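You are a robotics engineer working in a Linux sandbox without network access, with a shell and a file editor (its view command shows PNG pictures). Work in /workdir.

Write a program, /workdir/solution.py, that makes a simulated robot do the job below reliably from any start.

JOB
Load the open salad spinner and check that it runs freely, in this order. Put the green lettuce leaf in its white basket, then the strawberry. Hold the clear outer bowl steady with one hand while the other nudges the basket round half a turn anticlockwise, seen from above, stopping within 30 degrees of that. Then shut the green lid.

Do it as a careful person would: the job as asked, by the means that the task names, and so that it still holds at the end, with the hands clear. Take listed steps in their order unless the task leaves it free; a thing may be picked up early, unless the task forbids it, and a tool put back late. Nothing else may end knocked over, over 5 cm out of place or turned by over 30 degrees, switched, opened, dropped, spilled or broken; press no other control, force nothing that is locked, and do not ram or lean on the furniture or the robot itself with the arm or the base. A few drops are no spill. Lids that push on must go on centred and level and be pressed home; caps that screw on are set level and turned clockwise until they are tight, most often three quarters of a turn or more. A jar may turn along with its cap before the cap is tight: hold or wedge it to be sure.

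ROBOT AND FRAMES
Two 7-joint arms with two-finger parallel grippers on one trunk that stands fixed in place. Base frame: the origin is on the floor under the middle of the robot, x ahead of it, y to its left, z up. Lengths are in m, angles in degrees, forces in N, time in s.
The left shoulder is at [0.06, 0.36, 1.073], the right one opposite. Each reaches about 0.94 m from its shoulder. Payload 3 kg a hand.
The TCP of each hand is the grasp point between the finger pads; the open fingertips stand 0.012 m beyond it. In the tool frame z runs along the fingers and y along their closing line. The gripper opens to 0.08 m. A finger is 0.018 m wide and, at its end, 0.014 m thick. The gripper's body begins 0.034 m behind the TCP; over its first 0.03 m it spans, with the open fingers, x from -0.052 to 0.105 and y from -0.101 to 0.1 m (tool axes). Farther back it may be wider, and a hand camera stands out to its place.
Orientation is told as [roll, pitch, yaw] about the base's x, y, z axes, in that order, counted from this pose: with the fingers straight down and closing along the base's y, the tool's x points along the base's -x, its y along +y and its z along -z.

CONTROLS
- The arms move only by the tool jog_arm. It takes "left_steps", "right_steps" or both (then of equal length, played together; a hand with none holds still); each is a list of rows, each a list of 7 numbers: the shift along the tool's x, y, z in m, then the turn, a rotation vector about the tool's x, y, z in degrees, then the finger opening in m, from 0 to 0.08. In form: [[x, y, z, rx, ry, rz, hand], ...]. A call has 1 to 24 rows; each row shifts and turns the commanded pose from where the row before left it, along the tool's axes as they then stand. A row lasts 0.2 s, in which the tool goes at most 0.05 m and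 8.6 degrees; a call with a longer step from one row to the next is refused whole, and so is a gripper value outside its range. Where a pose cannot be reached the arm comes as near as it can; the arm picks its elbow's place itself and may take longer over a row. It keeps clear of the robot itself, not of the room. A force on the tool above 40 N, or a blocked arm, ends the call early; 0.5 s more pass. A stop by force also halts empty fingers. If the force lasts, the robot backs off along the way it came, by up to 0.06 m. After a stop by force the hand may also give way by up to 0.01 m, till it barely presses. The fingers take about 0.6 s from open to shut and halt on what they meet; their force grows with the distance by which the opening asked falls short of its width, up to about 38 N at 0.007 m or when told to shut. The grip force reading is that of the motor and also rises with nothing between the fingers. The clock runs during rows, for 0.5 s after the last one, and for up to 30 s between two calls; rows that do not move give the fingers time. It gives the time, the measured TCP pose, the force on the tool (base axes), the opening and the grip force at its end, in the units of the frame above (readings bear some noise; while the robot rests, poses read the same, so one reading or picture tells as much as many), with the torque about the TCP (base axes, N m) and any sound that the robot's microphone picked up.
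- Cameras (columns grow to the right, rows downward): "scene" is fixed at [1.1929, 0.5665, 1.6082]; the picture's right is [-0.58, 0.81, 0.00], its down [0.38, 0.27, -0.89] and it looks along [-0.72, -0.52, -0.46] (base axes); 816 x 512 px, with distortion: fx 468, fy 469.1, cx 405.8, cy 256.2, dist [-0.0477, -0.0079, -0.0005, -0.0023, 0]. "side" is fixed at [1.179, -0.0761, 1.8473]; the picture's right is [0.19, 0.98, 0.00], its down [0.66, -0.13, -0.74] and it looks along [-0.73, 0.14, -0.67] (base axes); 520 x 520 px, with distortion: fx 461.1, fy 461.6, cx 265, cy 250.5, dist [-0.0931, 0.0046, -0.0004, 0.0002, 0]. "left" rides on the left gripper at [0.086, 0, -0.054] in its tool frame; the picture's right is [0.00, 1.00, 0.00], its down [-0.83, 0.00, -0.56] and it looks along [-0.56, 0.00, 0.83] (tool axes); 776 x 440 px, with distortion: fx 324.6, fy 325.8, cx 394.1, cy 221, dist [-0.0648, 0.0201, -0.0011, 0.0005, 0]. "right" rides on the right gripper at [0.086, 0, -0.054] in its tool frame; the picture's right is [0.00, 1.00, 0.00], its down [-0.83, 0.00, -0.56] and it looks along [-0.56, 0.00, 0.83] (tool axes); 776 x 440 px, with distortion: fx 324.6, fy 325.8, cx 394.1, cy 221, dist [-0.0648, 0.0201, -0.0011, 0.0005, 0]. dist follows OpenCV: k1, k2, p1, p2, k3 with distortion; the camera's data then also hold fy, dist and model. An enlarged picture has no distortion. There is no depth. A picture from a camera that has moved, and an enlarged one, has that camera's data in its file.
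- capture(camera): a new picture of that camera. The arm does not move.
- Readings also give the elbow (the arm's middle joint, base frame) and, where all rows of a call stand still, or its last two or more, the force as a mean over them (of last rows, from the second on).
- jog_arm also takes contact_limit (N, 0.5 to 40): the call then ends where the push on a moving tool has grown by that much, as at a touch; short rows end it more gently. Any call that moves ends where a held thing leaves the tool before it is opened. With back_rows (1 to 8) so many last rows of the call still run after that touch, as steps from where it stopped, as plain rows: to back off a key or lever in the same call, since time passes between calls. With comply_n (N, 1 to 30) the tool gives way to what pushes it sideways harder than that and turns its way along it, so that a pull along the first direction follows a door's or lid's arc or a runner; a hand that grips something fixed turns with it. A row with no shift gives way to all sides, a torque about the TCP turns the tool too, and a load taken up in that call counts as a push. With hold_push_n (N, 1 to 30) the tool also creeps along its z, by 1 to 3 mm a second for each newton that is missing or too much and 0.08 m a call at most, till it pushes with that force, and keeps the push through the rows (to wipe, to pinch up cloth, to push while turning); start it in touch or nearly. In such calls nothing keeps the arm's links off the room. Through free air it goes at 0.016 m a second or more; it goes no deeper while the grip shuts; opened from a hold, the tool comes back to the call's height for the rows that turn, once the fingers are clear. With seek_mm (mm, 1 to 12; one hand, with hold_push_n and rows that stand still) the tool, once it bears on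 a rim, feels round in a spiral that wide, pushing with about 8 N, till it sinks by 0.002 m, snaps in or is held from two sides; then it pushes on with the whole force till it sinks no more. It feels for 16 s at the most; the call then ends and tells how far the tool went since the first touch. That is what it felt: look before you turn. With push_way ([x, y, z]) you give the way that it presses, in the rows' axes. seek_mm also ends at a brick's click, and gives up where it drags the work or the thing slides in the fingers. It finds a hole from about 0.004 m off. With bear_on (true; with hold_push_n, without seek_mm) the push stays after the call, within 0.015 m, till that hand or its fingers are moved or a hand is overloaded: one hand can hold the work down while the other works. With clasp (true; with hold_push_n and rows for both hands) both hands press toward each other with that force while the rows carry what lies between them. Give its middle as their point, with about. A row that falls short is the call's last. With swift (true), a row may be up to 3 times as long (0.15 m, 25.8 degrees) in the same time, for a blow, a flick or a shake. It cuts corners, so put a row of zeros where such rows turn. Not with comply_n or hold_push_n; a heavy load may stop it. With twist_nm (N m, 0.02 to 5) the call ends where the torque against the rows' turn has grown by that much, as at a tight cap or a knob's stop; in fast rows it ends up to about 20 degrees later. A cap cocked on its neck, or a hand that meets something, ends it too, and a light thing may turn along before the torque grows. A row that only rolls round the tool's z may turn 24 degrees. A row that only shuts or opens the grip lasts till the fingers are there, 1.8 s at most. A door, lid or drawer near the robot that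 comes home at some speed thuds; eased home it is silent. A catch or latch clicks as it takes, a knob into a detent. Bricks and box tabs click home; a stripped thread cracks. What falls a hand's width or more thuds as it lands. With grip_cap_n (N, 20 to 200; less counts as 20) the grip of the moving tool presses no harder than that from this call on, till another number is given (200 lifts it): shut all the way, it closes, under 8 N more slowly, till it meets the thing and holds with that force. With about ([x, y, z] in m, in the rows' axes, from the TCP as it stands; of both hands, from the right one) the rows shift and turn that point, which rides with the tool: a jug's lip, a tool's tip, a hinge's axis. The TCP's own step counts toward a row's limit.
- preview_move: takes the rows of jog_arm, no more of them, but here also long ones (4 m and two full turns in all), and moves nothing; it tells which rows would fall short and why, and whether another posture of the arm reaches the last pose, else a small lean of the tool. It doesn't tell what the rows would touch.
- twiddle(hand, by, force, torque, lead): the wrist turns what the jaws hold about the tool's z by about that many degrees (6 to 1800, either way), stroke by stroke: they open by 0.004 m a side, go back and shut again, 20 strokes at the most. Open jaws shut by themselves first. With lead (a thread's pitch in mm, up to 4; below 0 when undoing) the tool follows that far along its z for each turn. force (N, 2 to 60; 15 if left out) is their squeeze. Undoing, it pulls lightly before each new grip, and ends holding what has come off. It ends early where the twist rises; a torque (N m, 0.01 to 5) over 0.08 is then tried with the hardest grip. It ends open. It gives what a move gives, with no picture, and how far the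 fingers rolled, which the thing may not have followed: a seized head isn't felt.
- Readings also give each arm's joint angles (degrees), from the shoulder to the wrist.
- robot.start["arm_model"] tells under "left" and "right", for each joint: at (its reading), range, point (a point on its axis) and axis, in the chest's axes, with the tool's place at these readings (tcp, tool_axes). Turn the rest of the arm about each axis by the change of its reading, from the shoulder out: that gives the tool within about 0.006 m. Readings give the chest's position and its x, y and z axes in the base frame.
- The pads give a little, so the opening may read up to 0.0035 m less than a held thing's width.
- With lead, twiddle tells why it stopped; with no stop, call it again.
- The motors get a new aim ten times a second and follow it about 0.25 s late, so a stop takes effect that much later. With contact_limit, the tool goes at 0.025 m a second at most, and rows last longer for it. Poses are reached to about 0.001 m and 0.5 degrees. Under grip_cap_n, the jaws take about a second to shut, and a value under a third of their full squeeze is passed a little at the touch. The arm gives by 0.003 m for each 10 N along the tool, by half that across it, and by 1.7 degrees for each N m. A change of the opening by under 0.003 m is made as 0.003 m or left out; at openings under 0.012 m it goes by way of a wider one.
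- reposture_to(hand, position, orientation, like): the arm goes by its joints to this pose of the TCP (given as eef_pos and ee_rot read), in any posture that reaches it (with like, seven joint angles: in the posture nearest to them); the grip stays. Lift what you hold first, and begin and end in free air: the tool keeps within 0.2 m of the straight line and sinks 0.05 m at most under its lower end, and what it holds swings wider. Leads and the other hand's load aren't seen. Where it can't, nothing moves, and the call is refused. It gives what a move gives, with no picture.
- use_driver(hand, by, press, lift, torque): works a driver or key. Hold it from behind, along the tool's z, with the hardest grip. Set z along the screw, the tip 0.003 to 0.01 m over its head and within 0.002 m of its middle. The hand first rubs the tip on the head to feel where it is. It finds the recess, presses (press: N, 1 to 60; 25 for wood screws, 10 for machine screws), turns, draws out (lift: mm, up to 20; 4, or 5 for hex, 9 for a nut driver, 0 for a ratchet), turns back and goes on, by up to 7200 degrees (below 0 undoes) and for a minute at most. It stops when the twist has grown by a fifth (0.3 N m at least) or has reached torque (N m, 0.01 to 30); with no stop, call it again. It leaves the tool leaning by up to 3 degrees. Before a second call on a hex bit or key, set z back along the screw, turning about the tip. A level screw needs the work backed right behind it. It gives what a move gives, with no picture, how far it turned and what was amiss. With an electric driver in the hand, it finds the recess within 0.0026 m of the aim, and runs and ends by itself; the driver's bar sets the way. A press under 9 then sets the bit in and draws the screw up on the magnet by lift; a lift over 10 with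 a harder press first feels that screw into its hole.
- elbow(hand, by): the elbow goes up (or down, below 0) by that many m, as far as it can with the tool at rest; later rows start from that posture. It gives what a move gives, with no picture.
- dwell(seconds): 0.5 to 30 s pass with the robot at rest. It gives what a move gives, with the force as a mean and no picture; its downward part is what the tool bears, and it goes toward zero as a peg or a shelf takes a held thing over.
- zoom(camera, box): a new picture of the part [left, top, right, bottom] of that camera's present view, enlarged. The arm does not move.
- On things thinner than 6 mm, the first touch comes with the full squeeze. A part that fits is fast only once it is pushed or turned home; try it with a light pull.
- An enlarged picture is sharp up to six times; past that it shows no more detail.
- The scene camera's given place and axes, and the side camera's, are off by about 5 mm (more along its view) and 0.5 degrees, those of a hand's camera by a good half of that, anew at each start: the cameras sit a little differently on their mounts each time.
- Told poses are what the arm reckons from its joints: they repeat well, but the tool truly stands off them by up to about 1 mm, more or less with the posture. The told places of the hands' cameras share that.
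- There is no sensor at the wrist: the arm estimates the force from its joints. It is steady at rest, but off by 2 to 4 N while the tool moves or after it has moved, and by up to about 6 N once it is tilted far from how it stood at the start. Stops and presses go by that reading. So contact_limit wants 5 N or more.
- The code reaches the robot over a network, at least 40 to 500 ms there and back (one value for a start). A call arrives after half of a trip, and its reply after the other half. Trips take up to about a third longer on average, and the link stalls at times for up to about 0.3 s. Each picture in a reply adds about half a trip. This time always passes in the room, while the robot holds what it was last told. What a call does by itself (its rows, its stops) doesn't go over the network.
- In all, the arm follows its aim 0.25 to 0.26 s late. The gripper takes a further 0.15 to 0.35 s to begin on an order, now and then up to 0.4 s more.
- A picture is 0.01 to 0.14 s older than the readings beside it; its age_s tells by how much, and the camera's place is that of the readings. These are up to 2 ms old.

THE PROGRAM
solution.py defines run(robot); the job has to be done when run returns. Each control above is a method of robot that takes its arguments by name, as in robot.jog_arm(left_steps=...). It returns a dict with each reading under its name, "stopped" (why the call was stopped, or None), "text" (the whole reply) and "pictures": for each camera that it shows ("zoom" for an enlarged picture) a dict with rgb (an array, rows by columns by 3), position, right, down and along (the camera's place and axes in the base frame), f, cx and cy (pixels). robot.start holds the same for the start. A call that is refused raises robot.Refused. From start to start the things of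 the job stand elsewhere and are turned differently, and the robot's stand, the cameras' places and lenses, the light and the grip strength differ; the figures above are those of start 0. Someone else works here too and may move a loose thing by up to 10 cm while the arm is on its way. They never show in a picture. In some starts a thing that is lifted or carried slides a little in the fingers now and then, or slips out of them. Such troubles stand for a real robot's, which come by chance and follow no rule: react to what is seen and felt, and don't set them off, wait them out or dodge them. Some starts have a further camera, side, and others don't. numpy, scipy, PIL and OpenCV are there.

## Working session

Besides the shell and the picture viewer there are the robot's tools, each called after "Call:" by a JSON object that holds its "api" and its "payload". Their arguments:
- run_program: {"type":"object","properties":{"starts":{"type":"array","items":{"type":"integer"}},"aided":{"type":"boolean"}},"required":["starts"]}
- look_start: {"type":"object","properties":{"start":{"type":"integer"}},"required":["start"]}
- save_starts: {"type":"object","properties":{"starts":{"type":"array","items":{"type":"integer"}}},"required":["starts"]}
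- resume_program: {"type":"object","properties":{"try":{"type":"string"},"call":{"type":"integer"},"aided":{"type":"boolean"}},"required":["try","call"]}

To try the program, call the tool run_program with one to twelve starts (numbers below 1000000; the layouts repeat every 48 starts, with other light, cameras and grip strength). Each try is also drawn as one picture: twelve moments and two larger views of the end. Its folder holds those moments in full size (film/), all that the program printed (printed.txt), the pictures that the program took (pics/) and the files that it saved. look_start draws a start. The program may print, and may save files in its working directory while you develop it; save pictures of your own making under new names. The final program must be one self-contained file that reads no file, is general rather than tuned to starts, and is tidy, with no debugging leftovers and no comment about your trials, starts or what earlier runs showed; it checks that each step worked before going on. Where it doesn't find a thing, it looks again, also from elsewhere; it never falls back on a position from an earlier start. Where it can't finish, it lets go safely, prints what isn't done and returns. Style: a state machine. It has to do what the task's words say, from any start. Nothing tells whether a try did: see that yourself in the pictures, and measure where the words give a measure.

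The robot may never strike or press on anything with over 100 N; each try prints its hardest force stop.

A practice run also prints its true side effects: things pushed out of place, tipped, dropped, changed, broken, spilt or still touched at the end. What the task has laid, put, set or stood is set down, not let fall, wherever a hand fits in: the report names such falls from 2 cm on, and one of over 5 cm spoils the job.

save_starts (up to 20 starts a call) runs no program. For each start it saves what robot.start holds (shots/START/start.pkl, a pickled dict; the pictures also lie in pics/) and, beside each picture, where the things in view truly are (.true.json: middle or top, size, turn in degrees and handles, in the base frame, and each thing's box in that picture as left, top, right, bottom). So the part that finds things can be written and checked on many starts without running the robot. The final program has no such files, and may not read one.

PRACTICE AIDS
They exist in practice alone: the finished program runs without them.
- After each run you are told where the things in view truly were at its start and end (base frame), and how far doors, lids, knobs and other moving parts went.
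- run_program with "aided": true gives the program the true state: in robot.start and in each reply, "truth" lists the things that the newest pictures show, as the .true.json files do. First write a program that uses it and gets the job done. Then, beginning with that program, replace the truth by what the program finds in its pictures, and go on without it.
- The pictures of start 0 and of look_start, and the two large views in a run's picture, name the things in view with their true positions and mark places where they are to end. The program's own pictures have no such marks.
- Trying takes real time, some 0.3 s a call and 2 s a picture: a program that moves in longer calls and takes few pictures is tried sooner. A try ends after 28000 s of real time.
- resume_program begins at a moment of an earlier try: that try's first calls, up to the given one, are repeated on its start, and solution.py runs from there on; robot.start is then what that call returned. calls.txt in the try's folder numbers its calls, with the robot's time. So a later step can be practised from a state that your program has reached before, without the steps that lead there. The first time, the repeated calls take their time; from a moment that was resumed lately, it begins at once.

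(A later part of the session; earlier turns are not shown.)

```bash
cd /workdir; cat src/f_job.py
```

```text
# ---------------------------------------------------------------- the job

OTHER = {"left": "right", "right": "left"}
TOUCH = 6.0                           # N: what stops a guarded move
GENTLE = 1.2                          # N: a grip that holds the food, well short of denting it
FAINT = 0.8                           # N: the least grip force that tells of something between the fingers
LEEWAY = 0.05                         # how far a hand that takes food may at first reach past what is known to be free
PATIENCE = 12                         # how often any one state may be entered
LOOKOUTS = [(hand, outward) for outward in (0, -30, 35) for hand in HANDS]
SURROUNDINGS = np.array([(0, 0.25, 0), (0, -0.25, 0), (0, 0.45, 0), (0, -0.45, 0), (-0.2, 0, 0), (0.2, 0, 0)])


class Job:
    """A state machine: each state does one step, checks it, and gives the next state."""

    def __init__(self, robot):
        self.rig = Rig(robot)
        self.rng = np.random.default_rng(0)
        self.views = self.rig.first_views
        self.spinner = None
        self.lying = {}               # where each food was last seen on the counter
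        self.clear_spots = []         # places on the counter that are known to be free of other things
        self.grasp = None             # the plan by which the food in hand was taken
        self.load = ()                # spheres round that food (tool frame)
        self.holder = None            # the hand on the bowl's rim
        self.next_plan = None         # what one state has planned for the next
        self.way_out = {}             # for each hand that is among things, the poses that lead out
        self.loaded = []
        self.contents = self.contents_at_first = None
        self.turned = 0.0
        self.leeway = LEEWAY          # shrinks after a bump

    def run(self):
        state, visits = self.survey, Counter()
        while state:
            visits[state] += 1
            if visits[state] > PATIENCE:
                state = self.give_up
            dev_state(self, state)  # dev
            try:
                state = state()
            except (Trouble, self.rig.robot.Refused) as trouble:
                print(f"{state.__name__}: {trouble}")
                state = None if state == self.give_up else self.recover
        undone = [f"putting the {food.name} in the basket" for food in (LEAF, BERRY) if food not in self.loaded]
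        undone += ["turning the basket"] * self.needs_turn + ["shutting the lid"] * (not self.lid_shut)
        print("Not done: " + ", ".join(undone) + "." if undone else "The job is done.")
        dev_end(self)  # dev

    @property
    def food(self):
        """The food whose turn it is."""
        return next((food for food in (LEAF, BERRY) if food not in self.loaded), None)

    @property
    def needs_turn(self):
        return bool(abs(self.turned - np.pi) > rad(15))

    @property
    def lid_shut(self):
        return self.spinner is not None and self.spinner.lid < rad(20)

    # ------------------------------------------------------------ moving

    def world(self, hand, other_postures=None, without=None):
        other = self.rig.arms[OTHER[hand]]
        outline = other.outline(self.rig.posture(other.hand) if other_postures is None else other_postures)
        lying = [ball for food, seen in self.lying.items() if food is not without for ball in food.balls(seen)]
        return World(self.rig.arms[hand], outline, self.spinner, lying, self.clear_spots)

    def plan(self, hand, move, beside=None, present=None, without=None):
        """The best plan for a move, with the other arm at rest or in the postures beside."""
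        world = self.world(hand, resting(self.rig.arms[OTHER[hand]]) if beside is None else beside, without)
        plan = search(world, move, self.rig.posture(hand) if present is None else present, self.rng)
        dev_plan(plan, move)  # dev
        return plan

    def adapt(self, plan, move, without=None):
        """A plan like this one that suits the move as it now is."""
        world, present = self.world(plan.hand, without=without), self.rig.posture(plan.hand)
        same = assess(world, move, plan.numbers[None], present[None], present, 8)[0]
        if same.fault > plan.fault + 0.001:
            same = min(same, refine(world, move, [same], present, self.rng, spread=0.03), key=lambda plan: plan.rank)
        if not same.usable or same.cost > plan.cost + 1:
            same = min(same, search(world, move, present, self.rng), key=lambda plan: plan.rank)
        dev_plan(same, move)  # dev
        return same

    def travel(self, hand, goal):
        """Take an arm through free air to a posture."""
        arm, start = self.rig.arms[hand], self.rig.posture(hand)
        if effort(goal - start) < 0.02:
            return
        load = self.load if self.carries(hand) else ()
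        chain = route(self.world(hand), start, goal, self.rng, self.rig.opening[hand], load)
        if chain is None:
            raise Trouble(f"no clear way for the {hand} arm")
        for a, b in zip(chain, chain[1:]):
            stops = np.linspace(a, b, int(effort(b - a) / 0.8) + 2)
            for before, after in zip(stops, stops[1:]):
                if norm(arm.outline(self.rig.posture(hand)) - arm.outline(before)).max() > 0.05:
                    raise Trouble(f"the {hand} arm took another posture")
                self.rig.swing(hand, after)
                self.check_load()

    def park(self, hand):
        self.travel(hand, resting(self.rig.arms[hand]))

    def begin(self, plan, make_move, look, without=None):
        """Go to a plan's start and look from there, till what is seen no longer changes it much.  Gives the plan."""
        for _ in range(4):
            if not plan.usable:
                raise Trouble(f"the {plan.hand} hand has no room for it")
            self.travel(plan.hand, plan.postures[0])
            look(plan.hand)
            plan = self.adapt(plan, make_move(), without)
            if plan.usable and effort(plan.postures[0] - self.rig.posture(plan.hand)) < 0.1:
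                return plan
        raise Trouble("things keep moving")

    def enter(self, plan, first, last, short=0.0):
        """Go along a part of a plan, noting the way back.  A touch may stop the hand that much short of its end."""
        positions, rots = plan.positions[:last + 1], plan.rots[:last + 1]
        why = self.rig.jog(plan.hand, positions[first:], rots[first:], contact_limit=TOUCH)
        left = norm(positions - self.rig.told[plan.hand][0])
        passed = max(np.argmin(left), 1)
        self.way_out[plan.hand] = positions[passed - 1::-1], rots[passed - 1::-1]
        if why and left[-1] > short:
            stray = self.world(plan.hand).stray(*self.rig.arms[plan.hand].spheres(self.rig.posture(plan.hand), HULL))
            self.leeway = max(stray - 0.02, 0.005)
            raise Trouble(why)

    def withdraw(self, hand):
        """Back a hand out along the way it came."""
        if hand in self.way_out:
            positions, rots = self.way_out.pop(hand)
            why = self.rig.jog(hand, positions, rots, step=0.015)
            if why and self.carries(hand):            # a call also ends where the food slips
                reached = np.argmin(norm(positions - self.rig.told[hand][0]))
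                why = self.rig.jog(hand, positions[reached:], rots[reached:], contact_limit=TOUCH)
            if why:
                raise Trouble(why)

    def let_go(self, hand):
        self.rig.grip(hand, self.rig.gap(hand) + 0.012)
        if self.carries(hand):
            self.grasp = None
        self.withdraw(hand)

    def carries(self, hand):
        return self.grasp is not None and self.grasp.hand == hand

    def squeeze(self, hand, food, load):
        """Close on soft food till a light touch holds it: each try backs off, and ends a millimetre narrower."""
        aim = min(food.width + np.abs(load[:, 1]).max() + 0.002, self.rig.opening[hand] - 2 * JAW_STEP)
        for _ in range(60):
            self.rig.grip(hand, aim + 2 * JAW_STEP)
            while (before := self.rig.gap(hand)) > aim + JAW_STEP - 0.0005:
                if self.rig.narrow(hand) > GENTLE or before - self.rig.gap(hand) < JAW_STEP - 0.0007:
                    return
            aim = self.rig.gap(hand) - 0.001
            if aim < 0.7 * food.width:
                break
        raise Trouble(f"the {food.name} is not between the fingers")

    def still_carries(self):
        """Whether the food is in hand: by touch, or else by sight."""
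        hand = self.grasp.hand
        if self.rig.read(hand, "grasp_force") < FAINT:
            if not between_fingers(self.rig.view(hand), self.food, *self.rig.pose(hand)):
                self.grasp = None
        return self.grasp is not None

    def check_load(self):
        if self.grasp and not self.still_carries():
            raise Trouble(f"the {self.food.name} has slipped out")

    def check_pinch(self, *_):
        if not 0.001 < self.rig.gap(self.holder) < 0.008:
            raise Trouble("the bowl is not held")

    # ------------------------------------------------------------ looking

    def look_at(self, target, distances, slant):
        """A picture of a place, from whichever hand can get one."""
        for hand in sorted(HANDS, key=lambda hand: norm(self.rig.pose(hand)[0] - target)):
            plan = self.plan(hand, looking(target, self.spinner, distances, slant))
            if plan.rank < 8:
                self.park(OTHER[hand])
                self.travel(hand, plan.postures[0])
                return self.rig.view(hand)
        return None

    def set_spinner(self, spinner):
        if spinner is None:
            raise Trouble("the spinner is not where it was")
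        self.spinner = spinner
        dev_spinner(spinner)  # dev

    def check_ring(self, hand):
        self.set_spinner(centre_on_ring(self.rig.view(hand), self.spinner))

    def check_tab(self, hand):
        self.set_spinner(face_by_lid(self.rig.view(hand), self.spinner))

    def check_food(self, hand):
        """Set the food's place right from a close picture."""
        food, before = self.food, self.lying[self.food]
        seen = [s for s in sightings(self.rig.view(hand), food, self.spinner) if norm(s.position - before.position) < 0.15]
        if not seen:
            raise Trouble(f"the {food.name} is not where it was")
        seen = max(seen, key=lambda s: s.weight)
        turned = wrap(2 * (seen.axis - before.axis)) / 2
        self.note(food, replace(seen, axis=before.axis + turned * (abs(turned) > 0.4 * food.askew)))

    def note(self, food, seen):
        self.lying[food] = seen
        self.clear_spots.append(seen.position)
        dev_food(food, seen)  # dev

    # ------------------------------------------------------------ states

    def survey(self):
        """Find the spinner, and the food as far as it shows."""
        known = self.spinner
        for hand, outward in [(None, None)] + LOOKOUTS:
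            if hand:
                self.park(OTHER[hand])
                self.travel(hand, resting(self.rig.arms[hand], outward))
                self.views.append(self.rig.view(hand))
            spinner, score = find_spinner(self.views, known)
            dev_print("    spinner score %.2f" % score)  # dev
            if known and spinner.is_like(known):
                self.set_spinner(known)
                break
            if score > 0.5 or self.spinner is None:
                self.set_spinner(spinner)
            if score > 1.4:
                break
        else:
            self.spinner = known or self.spinner
            raise Trouble("the spinner is nowhere to be seen")
        self.lying = {}
        for food in (LEAF, BERRY):
            if food not in self.loaded and not (self.grasp and food is self.food):
                seen = find_food(self.views, food, self.spinner)
                if seen and seen.eyes > 1:
                    self.note(food, seen)
        return self.choose()

    def choose(self):
        """The state for the first step that is still to do."""
        if self.lid_shut:
            return self.give_up if self.food or self.needs_turn else self.retire
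        if self.grasp:
            return self.place
        if self.food:
            return self.pick if self.food in self.lying else self.seek
        if not self.contents:
            return self.inspect
        return self.hold if self.needs_turn else self.shut

    def seek(self):
        """Look for the food from above: in the basket, where it seems to lie, and all round the spinner."""
        food, views = self.food, []
        self.inspect()
        if self.food is not food:
            return self.choose()
        hint = find_food(self.views, food, self.spinner)
        spots = sorted(self.spinner.centre + COUNTER_Z * Z + SURROUNDINGS, key=self.spinner.to_lid)
        for target in ([hint.position] if hint else []) + spots:
            views += filter(None, [self.look_at(target, (0.4, 0.55), rad(35))])
            seen = find_food(views, food, self.spinner)
            if seen and seen.weight > 0.5:
                self.note(food, seen)
                return self.pick
        raise Trouble(f"the {food.name} is nowhere to be seen")

    def grasping(self):
        return grasping(self.food, self.lying[self.food], self.leeway)

    def as_held(self, grasp):
        """Spheres round the food that a grasp takes, in the tool frame."""
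        balls = self.food.balls(self.lying[self.food])
        return np.c_[(balls[:, :3] - grasp.positions[-1]) @ grasp.rots[-1], balls[:, 3]]

    def placing(self, load):
        taken = [self.contents.length_of(food) for food in self.loaded if self.contents.holds(food)]
        return placing(self.food, load, self.spinner, taken)

    def pick(self):
        """Take the food with the hand that can best take it and put it in."""
        food, options = self.food, []
        for hand in sorted(HANDS, key=lambda hand: norm(self.rig.arms[hand].shoulder - self.lying[food].position)):
            grasp = self.plan(hand, self.grasping(), without=food)
            if grasp.usable:
                place = self.plan(hand, self.placing(self.as_held(grasp)), present=grasp.postures[0], without=food)
                options.append((grasp, place))
                if sum(plan.rank for plan in options[-1]) < 6:
                    break
        if not options:
            self.leeway += 0.02
            raise Trouble(f"the {food.name} is out of reach")
        grasp, place = min(options, key=lambda pair: 2 * pair[0].rank + pair[1].rank)
        hand = grasp.hand
        self.park(OTHER[hand])
        self.rig.grip(hand, self.grasping().opening)
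        grasp = self.begin(grasp, self.grasping, self.check_food, food)
        aim = self.lying[food]
        self.enter(grasp, 0, 3)
        self.check_food(hand)
        if food.has_moved(aim, self.lying[food]):
            raise Trouble(f"the {food.name} has been moved")
        self.enter(grasp, 4, 5, short=0.004)
        self.squeeze(hand, food, self.as_held(grasp))
        self.grasp, self.load, self.next_plan = grasp, self.as_held(grasp), place
        del self.lying[food]
        self.withdraw(hand)
        self.check_load()
        return self.place

    def place(self):
        """Lower the food into the basket and let go of it there."""
        hand = self.grasp.hand
        plan, self.next_plan = self.next_plan or self.plan(hand, self.placing(self.load)), None
        plan = self.begin(plan, lambda: self.placing(self.load), self.check_ring)
        self.enter(plan, 0, 6, short=0.015)
        dev_view(self.rig, hand)  # dev
        self.let_go(hand)
        return self.inspect

    def inspect(self):
        """Look into the basket: what lies in it, and how far it has gone round."""
        self.leeway = LEEWAY
        view = self.look_at(self.spinner.centre + FLOOR_Z * Z, (0.28, 0.42), rad(22))
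        self.set_spinner(view and centre_on_ring(view, self.spinner))
        self.set_spinner(face_by_lid(view, self.spinner) or self.spinner)
        self.contents = Contents(view, self.spinner)
        self.loaded = [food for food in (LEAF, BERRY) if food in self.loaded or self.contents.holds(food)]
        if not self.food:
            self.contents_at_first = self.contents_at_first or self.contents
            self.turned = self.contents.turned_since(self.contents_at_first, self.turned)
        dev_contents(self, self.contents)  # dev
        return self.choose()

    def plan_both(self, holder):
        """Plans for one hand to hold the bowl and the other to nudge the basket, clear of each other."""
        hands, moves, samples = (holder, OTHER[holder]), (holding(self.spinner), nudging(self.spinner)), []
        for hand, move in zip(hands, moves):
            world = self.world(hand, resting(self.rig.arms[OTHER[hand]]))
            samples.append(sample(world, move, self.rig.posture(hand), self.rng)[:250])
        nudgers = np.array([self.rig.arms[hands[1]].outline(plan.postures[[2, 5]]) for plan in samples[1]])
        costs = np.array([plan.cost + 150 * plan.fault for plan in samples[1]])

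        def together(hold):
            room = (to_spheres(nudgers[..., :3], self.rig.arms[holder].outline(hold.postures[-1])) - nudgers[..., 3]).min(1)
            return hold.cost + 150 * hold.fault + (costs + 80 * (0.05 - room).clip(0)).min()

        nudge = self.plan(hands[1], moves[1], min(samples[0], key=together).postures[-1])
        return self.plan(holder, moves[0], nudge.postures[[0, 2, 5]]), nudge

    def hold(self):
        """Pinch the rim of the outer bowl."""
        hold, nudge = min(map(self.plan_both, HANDS), key=lambda pair: pair[0].rank + pair[1].rank)
        self.holder, self.next_plan = hold.hand, nudge
        self.park(nudge.hand)
        self.rig.grip(hold.hand, holding(self.spinner).opening)
        hold = self.begin(hold, lambda: holding(self.spinner), self.check_ring)
        self.enter(hold, 0, 3, short=0.002)
        self.rig.grip(hold.hand, 0.0)
        self.check_pinch()
        return self.nudge

    def nudge(self):
        """Feel for the basket's ring, and take it round in short strokes by what is missing of half a turn."""
        hand, self.contents = self.next_plan.hand, None
        self.rig.grip(hand, 0.0)
        plan = self.begin(self.next_plan, lambda: nudging(self.spinner), self.check_pinch)
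        self.enter(plan, 0, 1)
        self.way_out[hand] = plan.positions[1::-1], plan.rots[1::-1]
        spot, rot = plan.positions[2], plan.rots[2]
        touched = self.rig.jog(hand, [spot - 0.008 * Z], [rot], step=0.002, contact_limit=5)
        height = self.rig.told[hand][0][2] - spot[2]
        if not touched or height > 0.004:
            raise Trouble("the basket's ring was not felt")
        self.rig.move(hand, [spot + 0.012 * Z], [rot])
        spot = spot + (min(height, 0.001) - 0.0012) * Z
        count = int(abs(np.pi - self.turned) / STROKE + 0.9)
        stroke = (np.pi - self.turned) / count
        swings = turn(Z, STROKE / 2 + stroke * np.linspace(-0.5, 0.5, 11))
        arc, rots = self.spinner.centre + swings @ (spot - self.spinner.centre), swings @ rot
        for _ in range(count):
            self.rig.move(hand, arc[[5, 0, 0, 0, 0]] + np.outer((0.012, 0.012, 0.003, 0, 0), Z), rots[[5, 0, 0, 0, 0]])
            self.turned += stroke
            self.rig.move(hand, arc, rots)
            self.rig.move(hand, arc[-1] + np.outer((0.003, 0.012), Z), rots[[-1, -1]])
            self.check_pinch()
        self.next_plan = None
        self.withdraw(hand)
        self.let_go(self.holder)
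        return self.inspect

    def shutting(self):
        return shutting(self.spinner, (0.0, rad(40)))

    def shut(self):
        """Lead the lid down by its tab, and ease it home."""
        plan = min((self.plan(hand, self.shutting()) for hand in HANDS), key=lambda plan: plan.rank)
        hand = plan.hand
        self.park(OTHER[hand])
        self.rig.grip(hand, self.shutting().opening)
        plan = self.begin(plan, self.shutting, self.check_tab)
        self.enter(plan, 0, 2)
        self.rig.grip(hand, TAB_WIDTH + 0.004)
        if self.rig.grip(hand, TAB_WIDTH - 0.002) < 2:
            raise Trouble("the lid's tab is not between the fingers")
        dev_view(self.rig, hand)  # dev
        if not self.rig.jog(hand, plan.positions[3:-2], plan.rots[3:-2], step=0.012):
            dev_view(self.rig, hand)  # dev
            self.rig.jog(hand, [plan.positions[-2] - 0.005 * Z], [plan.rots[-2]], step=0.003, contact_limit=TOUCH)
        dev_view(self.rig, hand)  # dev
        position, rot = self.rig.told[hand]
        self.way_out[hand] = [position - 0.05 * rot[:, 2]], [rot]
        self.spinner = replace(self.spinner, lid=0.0)
        self.let_go(hand)
        return self.check_lid

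    def check_lid(self):
        views = self.rig.fixed_views() + [self.rig.view(hand) for hand in HANDS]
        self.spinner = replace(self.spinner, lid=lid_angle(views, self.spinner))
        view = self.look_at(self.spinner.centre + HINGE_Z * Z, (0.3, 0.45), rad(45))
        self.spinner = replace(self.spinner, lid=lid_angle(views + [view] * bool(view), self.spinner))
        dev_print("    lid angle", np.degrees(self.spinner.lid))  # dev
        return self.choose()

    def retire(self):
        for hand in HANDS:
            self.park(hand)

    def free_hands(self):
        """Get the hands out of whatever they were doing.  Food that is held stays in hand."""
        self.next_plan = None
        for hand in reversed(list(self.way_out)):
            if self.carries(hand) and self.still_carries():
                self.withdraw(hand)
            else:
                self.let_go(hand)
        if self.grasp:
            self.still_carries()

    def recover(self):
        """Free the hands and take stock again."""
        self.free_hands()
        if self.spinner.lid < rad(45):
            return self.check_lid
        self.views = self.rig.fixed_views() + [self.rig.view(hand) for hand in HANDS]
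        return self.survey

    def give_up(self):
        """Put back what is in hand, and clear away."""
        self.free_hands()
        if self.grasp:
            self.travel(self.grasp.hand, self.grasp.postures[0])
            self.enter(self.grasp, 0, 5, short=0.03)
            self.let_go(self.grasp.hand)
        return self.retire()


def run(robot):
    Job(robot).run()
```

```bash
cd /workdir; cat src/a_base.py src/b_vision.py
```

```text
"""Load a salad spinner, turn its basket half a turn while holding the bowl, and shut the lid.

The job is a state machine (class Job).  It rests on a model of the spinner that is fitted to the
pictures, and on a model of the arms with which every move is checked before it is made.
Lengths are in metres and angles in radians, unless a name or a comment says otherwise.
"""
from collections import Counter
from dataclasses import dataclass, replace

import cv2
import numpy as np
from scipy.ndimage import map_coordinates
from scipy.sparse.csgraph import dijkstra
from scipy.spatial.distance import cdist
from scipy.spatial.transform import Rotation

HANDS = ("left", "right")
X, Y, Z = IDENTITY = np.eye(3)
FINGERS_DOWN = np.diag([-1.0, 1.0, -1.0])
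rad = np.radians

# Heights in the base frame and sizes of the things.
COUNTER_Z = 0.900
FLOOR_Z = 0.916                       # the basket's floor
RING_R, RING_Z = 0.1045, 1.0133       # the middle of the basket's top ring
RING_TOP = 1.015
RIM_R, RIM_Z = 0.120, 1.020           # the middle of the bowl's wall, at its rim
WALL_LEAN, FLAT = rad(11.8), rad(30)  # the wall is made of twelve flats, with a corner at the hinge
HINGE_R, HINGE_Z = 0.135, 1.026
LID_R, LID_HALF, LID_OPEN = 0.125, 0.005, rad(105)
TAB_END, TAB_WIDTH = 0.283, 0.050     # the lid's tab: its end from the hinge, and its width
FINGERTIP, FINGER_HALF = 0.0115, 0.009


@dataclass(frozen=True)
class Food:
    name: str
    length: float
    width: float
    height: float
    reach: float                      # from its widest place to its far end
    askew: float                      # how far off square to its length it is still gripped well

    def balls(self, seen):
        """Spheres (x, y, z, radius) that cover it where it was seen lying."""
        middle, end = seen.position + (self.height - self.width) / 2 * Z, self.reach - self.width / 2
        return beads((middle - end * heading(seen.axis), middle + end * heading(seen.axis), self.width / 2, 3))

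    def has_moved(self, before, now):
        along, across, _ = np.abs((now.position - before.position) @ turn(Z, before.axis))
        return along > max(0.2 * self.length, 0.009) or across > 0.009 or abs(now.axis - before.axis) > 1.3 * self.askew


LEAF = Food("lettuce leaf", 0.088, 0.043, 0.009, 0.058, rad(12))
BERRY = Food("strawberry", 0.034, 0.031, 0.029, 0.019, rad(22))
BERRY_PROFILE = np.array([(-0.019, 0.002), (-0.0095, 0.0115), (0.001, 0.015), (0.007, 0.0143), (0.013, 0.0105)])
BERRY_CROWN = 0.015                   # where its sepals sit on its axis; the profile gives radii along that axis


class Trouble(Exception):
    """A step did not work as planned."""


# ---------------------------------------------------------------- geometry

def norm(v):
    return np.sqrt(np.einsum("...i,...i->...", v, v))


def unit(v):
    return v / (norm(v)[..., None] + 1e-12)


def wrap(angle):
    return (angle + np.pi) % (2 * np.pi) - np.pi


def heading(angle):
    """The level unit vector at this angle from the base's x."""
    return np.stack([np.cos(angle), np.sin(angle), np.zeros_like(angle)], -1)


def turn(axis, angle):
    """Rotation matrices about one unit axis."""
    x, y, z = axis
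    k, angle = np.array([[0, -z, y], [z, 0, -x], [-y, x, 0]]), np.asarray(angle)[..., None, None]
    return IDENTITY + np.sin(angle) * k + (1 - np.cos(angle)) * (k @ k)


def apply(rot, v):
    return np.einsum("...ij,...j->...i", rot, v)


def grid(*axes):
    return np.stack(np.meshgrid(*axes, indexing="ij"), -1).reshape(-1, len(axes))


def to_segment(points, a, b):
    a, way = np.asarray(a), np.subtract(b, a)
    along = np.clip((points - a) @ way / (way @ way), 0, 1)
    return norm(points - a - along[..., None] * way)


def to_box(*excess):
    """Signed distance to a box, from how far a point lies outside it along each axis."""
    outside = np.sqrt(sum(np.maximum(e, 0) ** 2 for e in excess))
    return outside + np.minimum(np.maximum.reduce(excess), 0)


def beads(*strings):
    """Spheres (x, y, z, radius) set along lines, each given as (from, to, radius, count)."""
    return np.vstack([np.c_[np.linspace(a, b, count), np.full(count, r)] for a, b, r, count in strings])


def lid_frame(centre, facing, angle):
    """Hinge point, and the axes from hinge to tab, along the hinge and out of the lid's top."""
    out, angle = heading(facing), np.asarray(angle)[..., None]
    hinge = centre + HINGE_R * out + HINGE_Z * Z
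    radial = np.sin(angle) * Z - np.cos(angle) * out
    return hinge, radial, np.cross(out, Z), np.cos(angle) * Z + np.sin(angle) * out


@dataclass(frozen=True)
class Spinner:
    centre: np.ndarray                # the basket's axis, at z = 0
    facing: float                     # the direction from there to the hinge
    lid: float = LID_OPEN

    def frame(self, angle=None):
        return lid_frame(self.centre, self.facing, self.lid if angle is None else angle)

    def is_like(self, other):
        return (norm(self.centre - other.centre) < 0.012 and abs(wrap(self.facing - other.facing)) < rad(4)
                and abs(self.lid - other.lid) < rad(4))

    def to_bowl(self, points):
        d = points - self.centre
        section = np.stack([np.hypot(d[..., 0], d[..., 1]), d[..., 2]], -1)
        outer = to_segment(section, (0.098, COUNTER_Z), (RIM_R + 0.001, RIM_Z - 0.003))
        inner = to_segment(section, (0.083, FLOOR_Z), (RING_R, RING_TOP - 0.003))
        return np.minimum(outer, inner) - 0.004

    def to_lid(self, points, angle=None):
        """Distance to the lid with its hinge, tab and crank."""
        hinge, *axes = self.frame(angle)
        r, s, n = (np.einsum("...i,...i->...", points - hinge, axis) for axis in axes)
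        s, from_middle = np.abs(s), np.hypot(r - HINGE_R, s)
        return np.minimum.reduce([
            to_box(from_middle - LID_R, np.abs(n) - LID_HALF - 0.001),
            to_box(np.abs(r - HINGE_R) - (TAB_END - HINGE_R), s - TAB_WIDTH / 2, np.abs(n) - LID_HALF),
            to_box(np.hypot(r, n) - 0.018, s - 0.033),
            to_box(np.abs(r - 0.11) - 0.048, s - 0.022, np.abs(n - 0.017) - 0.016),
            to_box(np.hypot(r - 0.075, s) - 0.018, np.abs(n - 0.05) - 0.05)])

    def outlines(self):
        """Point sets whose hulls cover the opaque green parts, with some room to spare."""
        hinge, *axes = self.frame()
        a = np.linspace(0, 2 * np.pi, 24)
        disc = np.c_[HINGE_R + (LID_R + 0.008) * np.cos(a), (LID_R + 0.008) * np.sin(a), 0 * a]
        parts = (np.r_[disc + 0.012 * Z, disc - 0.012 * Z],
                 grid((0.25, TAB_END + 0.012), (-0.036, 0.036), (-0.014, 0.014)),
                 grid((-0.034, 0.02), (-0.042, 0.042), (-0.024, 0.024)))
        return [hinge + part @ np.array(axes) for part in parts]


# ---------------------------------------------------------------- vision

# Where the dark pad meets the light finger, on the open finger at +y (tool frame).
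PAD_EDGES = np.array([[[0.0062, 0.05074, 0.0072], [0.0062, 0.05082, -0.0036]],
                      [[0.0062, 0.04724, -0.0068], [0.0062, 0.04224, -0.0118]]])


class View:
    """One picture with its camera and the colour maps drawn from it."""

    def __init__(self, picture, shift=0.0, fixed=False):
        self.position = np.asarray(picture["position"]) + shift
        self.axes = np.array([picture[k] for k in ("right", "down", "along")])
        self.focal = np.array([picture["f"], picture.get("fy", picture["f"])])
        self.middle = np.array([picture["cx"], picture["cy"]])
        self.dist = np.array(picture.get("dist", np.zeros(5)), float)
        self.fixed = fixed
        self.rgb = cv2.GaussianBlur(np.asarray(picture["rgb"], np.float32), (0, 0), 0.7)
        hue, saturation, value = cv2.split(cv2.cvtColor(self.rgb, cv2.COLOR_RGB2HSV))
        self.light = np.log(self.rgb.min(2) + 15)
        self.green = (np.clip((32 - np.abs(hue - 94)) / 6, 0, 1) * np.clip((saturation - 0.2) / 0.12, 0, 1)
                      * np.clip((value - 35) / 20, 0, 1))
        self.leafy = (np.abs(hue - 88) < 26) & (saturation > 0.3) & (value > 70)
        self.sepals = (np.abs(hue - 95) < 35) & (saturation > 0.42) & (value > 25)
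        self.red = ((hue < 9) | (hue > 340)) & (saturation > 0.5) & (value > 50)

    def colour_of(self, food):
        return self.leafy if food is LEAF else self.red

    def project(self, points):
        """Pixel places of points; those out of the lens's field land far outside the picture."""
        d = (points - self.position) @ self.axes.T
        depth = np.maximum(d[..., 2], 1e-3)
        x, y = d[..., 0] / depth, d[..., 1] / depth
        r2 = np.minimum(x * x + y * y, 2.5)
        k1, k2, p1, p2, k3 = self.dist
        scale = 1 + r2 * (k1 + r2 * (k2 + r2 * k3))
        inside = r2 < 2.5
        bent = np.stack([x * scale + inside * (2 * p1 * x * y + p2 * (r2 + 2 * x * x)),
                         y * scale + inside * (2 * p2 * x * y + p1 * (r2 + 2 * y * y))], -1)
        return np.clip(self.middle + self.focal * bent, -2e4, 2e4)

    def rays(self, pixels):
        """Directions through pixels, of unit depth."""
        matrix = np.array([[self.focal[0], 0, self.middle[0]], [0, self.focal[1], self.middle[1]], [0, 0, 1]])
        flat = cv2.undistortPoints(np.asarray(pixels, float).reshape(-1, 1, 2), matrix, self.dist)[:, 0]
        return np.c_[flat, np.ones(len(flat))] @ self.axes

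    def shows(self, pixels):
        return ((pixels > 1) & (pixels < np.array(self.light.shape[::-1]) - 2)).all(-1)

    @staticmethod
    def sample(image, pixels):
        return map_coordinates(image, [pixels[..., 1], pixels[..., 0]], output=np.float32, order=1, mode="nearest")

    def across(self, points, tangents):
        """Pixel places of points on a curve, and the curve's unit normals in the picture."""
        pixels = self.project(points)
        way = unit(self.project(points + 1e-3 * tangents) - pixels)
        return pixels, np.stack([way[..., 1], -way[..., 0]], -1)

    def pixels_for(self, size, points):
        return np.maximum(size * self.focal[0] / norm(points - self.position), 1.5)[..., None]


def climb(score, start, spans, rounds, count=7):
    """The best point of score, by ever finer grids round the best one so far."""
    best, spans = np.array(start, float), np.array(spans, float)
    for _ in range(rounds):
        tried = best + grid(*(np.linspace(-s, s, count) for s in spans))
        values = score(tried)
        best, spans = tried[np.argmax(values)], spans * 3 / count
    return best, values.max()


def mount_error(picture, position, rot):
    """How far a hand's camera sits from its told place (tool axes), from the look of the open fingers."""
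    view = View(picture)
    along = np.linspace(0, 1, 10)[:, None, None]
    edge = (PAD_EDGES[:, 0] + along * np.diff(PAD_EDGES, axis=1)[:, 0]).reshape(-1, 3)
    way = np.tile(unit(np.diff(PAD_EDGES, axis=1)[:, 0]), (10, 1))
    points, tangents = (np.r_[v, v * (1, -1, 1)] for v in (edge, way))
    side = np.sign(points[:, 1:2])

    def score(shifts):
        pixels, normal = view.across(position + (points - shifts[:, None]) @ rot.T, tangents @ rot.T)
        step = (view.sample(view.light, pixels + 1.2 * side * normal)
                - view.sample(view.light, pixels - 1.2 * side * normal))
        return np.tanh(step / 0.6).mean(1)

    rough, _ = climb(score, np.zeros(3), [0.009] * 3, 1, count=31)
    shift, value = climb(score, rough, [0.0008] * 3, 3)
    return shift if value > 0.45 else np.zeros(3)


def ring_score(view, centres, width=0.0038):
    """How well a thin white ring shows round each of these axes."""
    a = np.linspace(0, 2 * np.pi, 72, endpoint=False)
    points = centres[:, None] + RING_R * heading(a) + RING_Z * Z
    pixels, normal = view.across(points, heading(a + np.pi / 2))
    aside = normal * view.pixels_for(width, points)
    on, before, after = (view.sample(view.light, pixels + k * aside) for k in (0, -1, 1))
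    return (np.tanh((on - np.maximum(before, after)) / 0.25).clip(0) * view.shows(pixels)).mean(1)


def lid_score(view, centres, facings, angles, width=0.004):
    """How well the edge of a green disc shows, for each of these places of the lid."""
    hinge, radial, lateral, top = (v[..., None, :] for v in lid_frame(centres, facings, angles))
    a = np.linspace(0.25, 2 * np.pi - 0.25, 48)[:, None]
    middle, out = hinge + HINGE_R * radial, np.cos(a) * radial + np.sin(a) * lateral
    sight = middle + LID_R * out - view.position
    face = -np.sign((sight * out).sum(-1) * (sight * top).sum(-1))[..., None]
    points = middle + LID_R * out + face * LID_HALF * top
    pixels, normal = view.across(points, np.cos(a) * lateral - np.sin(a) * radial)
    normal *= np.sign(((pixels - view.project(middle)) * normal).sum(-1))[..., None]
    score = 0
    for k in (0.5, 1.0):
        aside = k * normal * view.pixels_for(width, points)
        score = score + view.sample(view.green, pixels - aside) - view.sample(view.green, pixels + aside)
    return (score / 2 * view.shows(pixels)).mean(-1)


def fit_spinner(views, guess, span, swing):
    """The spinner's place near a guess that suits the pictures best, and its score."""
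    def score(tried, width):
        centres = tried * (1, 1, 0)
        return sum((0.5 if view.fixed else 1.0) * (lid_score(view, centres, tried[:, 2], guess.lid, width)
                                                   + 2 * ring_score(view, centres)) for view in views)

    best, _ = climb(lambda t: score(t, span / 2), [*guess.centre[:2], guess.facing], [span, span, swing], 2)
    best, value = climb(lambda t: score(t, 0.004), best, [span / 3, span / 3, swing / 3], 3)
    return Spinner(best * (1, 1, 0), wrap(best[2]), guess.lid), value


def lid_angle(views, spinner):
    """How far the lid stands open."""
    angles = np.linspace(0, LID_OPEN, 106)
    return angles[np.argmax(sum(lid_score(view, spinner.centre, spinner.facing, angles) for view in views))]


def find_spinner(views, known=None):
    """Search for the spinner: wide open anywhere, or with its lid moved where it is known.  Gives it with its score."""
    hinge, radial, _, _ = lid_frame(np.zeros(3), 0.0, LID_OPEN)
    setback, _, height = hinge + HINGE_R * radial
    middles = grid(np.arange(0.1, 1.2, 0.02), np.arange(-1.0, 1.0, 0.02), [height])
    votes = sum(view.sample(view.green, view.project(middles)) * view.shows(view.project(middles)) for view in views)
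    middles = middles[votes >= min(0.5 * votes.max(), 1.5)][:1500]
    facings = np.tile(np.linspace(-np.pi, np.pi, 30, endpoint=False), len(middles))
    centres = np.repeat(middles, 30, 0) * (1, 1, 0) - setback * heading(facings)
    scores = sum(lid_score(view, centres, facings, LID_OPEN, 0.025) for view in views)
    fits = [fit_spinner(views, replace(known, lid=lid_angle(views, known)), 0.012, rad(4))] if known else []
    for _ in range(4):
        i = np.argmax(scores)
        fits.append(fit_spinner(views, Spinner(centres[i], facings[i]), 0.03, rad(10)))
        scores[norm(centres - centres[i]) < 0.06] = -np.inf
    return max(fits, key=lambda fit: fit[1])


def centre_on_ring(view, spinner):
    """The spinner with its axis set right from a close picture, or None where the ring does not show there."""
    def score(tried):
        return ring_score(view, np.c_[tried, np.zeros(len(tried))])

    rough, _ = climb(score, spinner.centre[:2], [0.018] * 2, 1, count=25)
    best, value = climb(score, rough, [0.002] * 2, 3)
    dev_print("    ring score %.2f" % value)  # dev
    if value > 0.15 and norm(best - spinner.centre[:2]) < 0.015:
        return replace(spinner, centre=np.r_[best, 0])
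    return None


def face_by_lid(view, spinner):
    """The spinner with its facing set right from a close picture, or None where the lid's edge does not show there."""
    (facing,), value = climb(lambda tried: lid_score(view, spinner.centre, tried[:, 0], spinner.lid),
                             [spinner.facing], [rad(5)], 2, count=21)
    dev_print("    lid score %.2f" % value)  # dev
    return replace(spinner, facing=facing) if value > 0.1 else None


@dataclass(frozen=True)
class Sighting:
    position: np.ndarray
    axis: float                       # the direction of the thing's length
    weight: float = 1.0
    axis_known: bool = True           # a strawberry's shows only from close by
    eyes: int = 1                     # from how many places it was seen


def hidden_by_lid(view, spinner):
    mask = np.zeros(view.light.shape, np.uint8)
    for part in spinner.outlines():
        part = part[(part - view.position) @ view.axes[2] > 0.01]
        if len(part) > 2:
            cv2.fillConvexPoly(mask, cv2.convexHull(view.project(part).astype(np.int32)), 1)
    return mask > 0


def berry_axis(view, position, pixels):
    """Which way a lying strawberry's crown points, by the outline of its red pixels and by the sepals near them."""
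    axes, ways = rad(np.arange(0, 360, 5.0)), heading(np.linspace(0, 2 * np.pi, 24, endpoint=False))
    body = (BERRY_PROFILE[:, :1, None] * X + BERRY_PROFILE[:, 1:, None] * np.roll(ways, 1, 1)).reshape(-1, 3)
    scale = 1000 * (position - view.position) @ view.axes[2] / view.focal[0]      # millimetres to a pixel
    outlines = view.project(position + body @ turn(Z, axes).swapaxes(1, 2))
    waves = np.fft.rfft((pixels @ ways[:, :2].T).max(0) - (outlines @ ways[:, :2].T).max(1))
    waves[:, :2] = 0                  # size and place do not count
    misfit = np.abs(np.fft.irfft(waves)).mean(1)
    sepals = np.argwhere(cv2.erode(view.sepals.astype(np.uint8), np.ones((2, 2))))[:, ::-1] - 0.5
    sepals = sepals[norm(sepals - view.project(position)) * scale < 26]
    if len(sepals):
        crowns = view.project(position + BERRY_CROWN * heading(axes))
        misfit += 0.1 * min(len(sepals) * scale ** 2 / 80, 1) * norm(crowns - np.median(sepals, 0))
    return axes[np.argmin(misfit)]


def sightings(view, food, spinner, ground=COUNTER_Z):
    """Patches of the picture that have this food's colour, and about its size if they lie on the ground."""
    hidden = hidden_by_lid(view, spinner)
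    mask = (view.leafy & ~hidden if food is LEAF else view.red).astype(np.uint8)
    bridge = 3 if food is LEAF else int(0.008 * view.focal[0] / (view.position[2] - ground)) | 3      # spans a sepal
    mask = cv2.morphologyEx(mask, cv2.MORPH_CLOSE, np.ones((bridge, bridge)))
    mask = cv2.morphologyEx(mask, cv2.MORPH_OPEN, np.ones((2, 2)))
    count, labels, stats, _ = cv2.connectedComponentsWithStats(mask)
    near_lid = cv2.dilate(hidden.astype(np.uint8), np.ones((3, 3))) > 0
    found = []
    for label in np.flatnonzero(stats[:, cv2.CC_STAT_AREA] >= 20)[1:]:
        patch = (labels == label).astype(np.uint8)
        if food is BERRY:
            cv2.fillConvexPoly(patch, cv2.convexHull(cv2.findNonZero(patch)), 1)
        rows, columns = np.nonzero(patch)
        pixels = np.c_[columns, rows] - 0.5
        rays = view.rays(pixels)
        if unit(rays)[:, 2].max() > -0.05:
            continue
        depth = (ground + food.height / 2 - view.position[2]) / rays[:, 2]
        if food is LEAF:
            points = view.position + depth[:, None] * rays
            position = np.average(points, 0, depth ** 3)
            spread, axes = np.linalg.eigh(np.cov(points[:, :2].T, aweights=depth ** 3))
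            misfit = np.log(4 * np.sqrt(spread + 1e-9) / (food.width, food.length)) / (0.35, 0.25)
            axis = np.arctan2(axes[1, 1], axes[0, 1])
            skew = np.average(((points - position) @ heading(axis)) ** 3, 0, depth ** 3) / spread[1] ** 1.5
            position = position - np.clip(0.036 * skew, -0.01, 0.01) * heading(axis)      # to its widest place
        else:
            solid = norm(rays) ** -3 / view.focal.prod()
            sight = unit(np.average(unit(rays), 0, solid))
            distance = (ground + food.height / 2 - view.position[2]) / sight[2]
            position = view.position + distance * sight
            axis = berry_axis(view, position, pixels) if distance < 0.3 else None
            outline = 4 * np.sqrt(np.linalg.eigvalsh(np.cov(unit(rays).T))[1:] + 1e-9)
            sizes = np.r_[2 * np.sqrt(solid.sum() / np.pi), outline] * distance
            misfit = np.log(sizes / (0.029, 0.027, 0.032)) / 0.3
        cut = near_lid[rows, columns].any() or not view.shows(pixels).all()
        weight = np.exp(-0.5 * (misfit ** 2).sum()) * (0.5 if cut else 1.0)
        if weight > 0.02 and position[0] > 0.1 and norm(position[:2]) < 1.25:
            found.append(Sighting(position, axis or 0.0, weight, axis is not None))
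    return found


def find_food(views, food, spinner):
    """The place on the counter where most pictures agree that the food lies, or None."""
    seen = [(s, view) for view in views for s in sightings(view, food, spinner)
            if 0.1 < norm(s.position[:2] - spinner.centre[:2]) < 0.8]
    best = None
    for one, _ in seen:
        group = [(s, view) for s, view in seen if norm(s.position - one.position) < 0.04]
        eyes = len({tuple(view.position.round(1)) for _, view in group})
        support = sum(s.weight for s, _ in group) + 0.3 * (eyes - 1)
        if support > 0.3 and (best is None or support > best.weight):
            trust = np.array([s.weight * ((view.position - s.position)[2] / norm(view.position - s.position) ** 2) ** 2
                              * (0.3 if view.fixed else 1.0) for s, view in group])
            axis = trust @ [s.axis_known * np.exp(2j * s.axis) for s, _ in group]
            position = np.average([s.position for s, _ in group], 0, trust)
            best = Sighting(position, np.angle(axis) / 2, support, axis != 0, eyes)
    return best


def between_fingers(view, food, position, rot):
    """Whether a hand's own picture shows this food between its pads."""
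    spots = position + grid(*[np.linspace(-0.008, 0.008, 5)] * 2, [0.005]) @ rot.T
    return view.sample(view.colour_of(food).astype(np.float32), view.project(spots)).mean() > 0.15


class Contents:
    """What a picture from above shows in the basket, mapped by radius and bearing."""
    RADII, BEARINGS = np.arange(0.001, 0.088, 0.002), rad(np.arange(360.0))
    SPOTS = RADII[:, None, None] * heading(BEARINGS)
    AREAS = RADII[:, None] * 0.002 * rad(1)

    def __init__(self, view, spinner):
        self.centre, self.maps = spinner.centre, {}
        for food, mask in ((LEAF, view.leafy & ~hidden_by_lid(view, spinner)), (BERRY, view.red)):
            pixels = view.project(spinner.centre + self.SPOTS + (FLOOR_Z + food.height / 2) * Z)
            share = view.sample(mask.astype(np.float32), pixels) * view.shows(pixels)
            self.maps[food] = share * self.AREAS / (np.pi / 4 * food.length * food.width)

    def holds(self, food):
        return self.maps[food].sum() > 0.25

    def length_of(self, food):
        """The two ends of the food's middle line."""
        spots, weights = self.SPOTS.reshape(-1, 3), self.maps[food].ravel()
        spread, axes = np.linalg.eigh(np.cov(spots.T, aweights=weights))
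        return self.centre + np.average(spots, 0, weights) + np.outer((-1.5, 1.5), np.sqrt(spread[2]) * axes[:, 2])

    def turned_since(self, before, expected):
        """The angle near the expected one by which the contents have gone round, anticlockwise."""
        match = 0.1 * np.cos(self.BEARINGS - expected)
        for food, worth in ((LEAF, 1.0), (BERRY, 0.5)):
            now, then = (np.fft.rfft(np.sqrt(contents.maps[food])) for contents in (self, before))
            match = match + worth * np.fft.irfft(now * then.conj()).sum(0)
        return expected + wrap(self.BEARINGS[np.argmax(match)] - expected)
```

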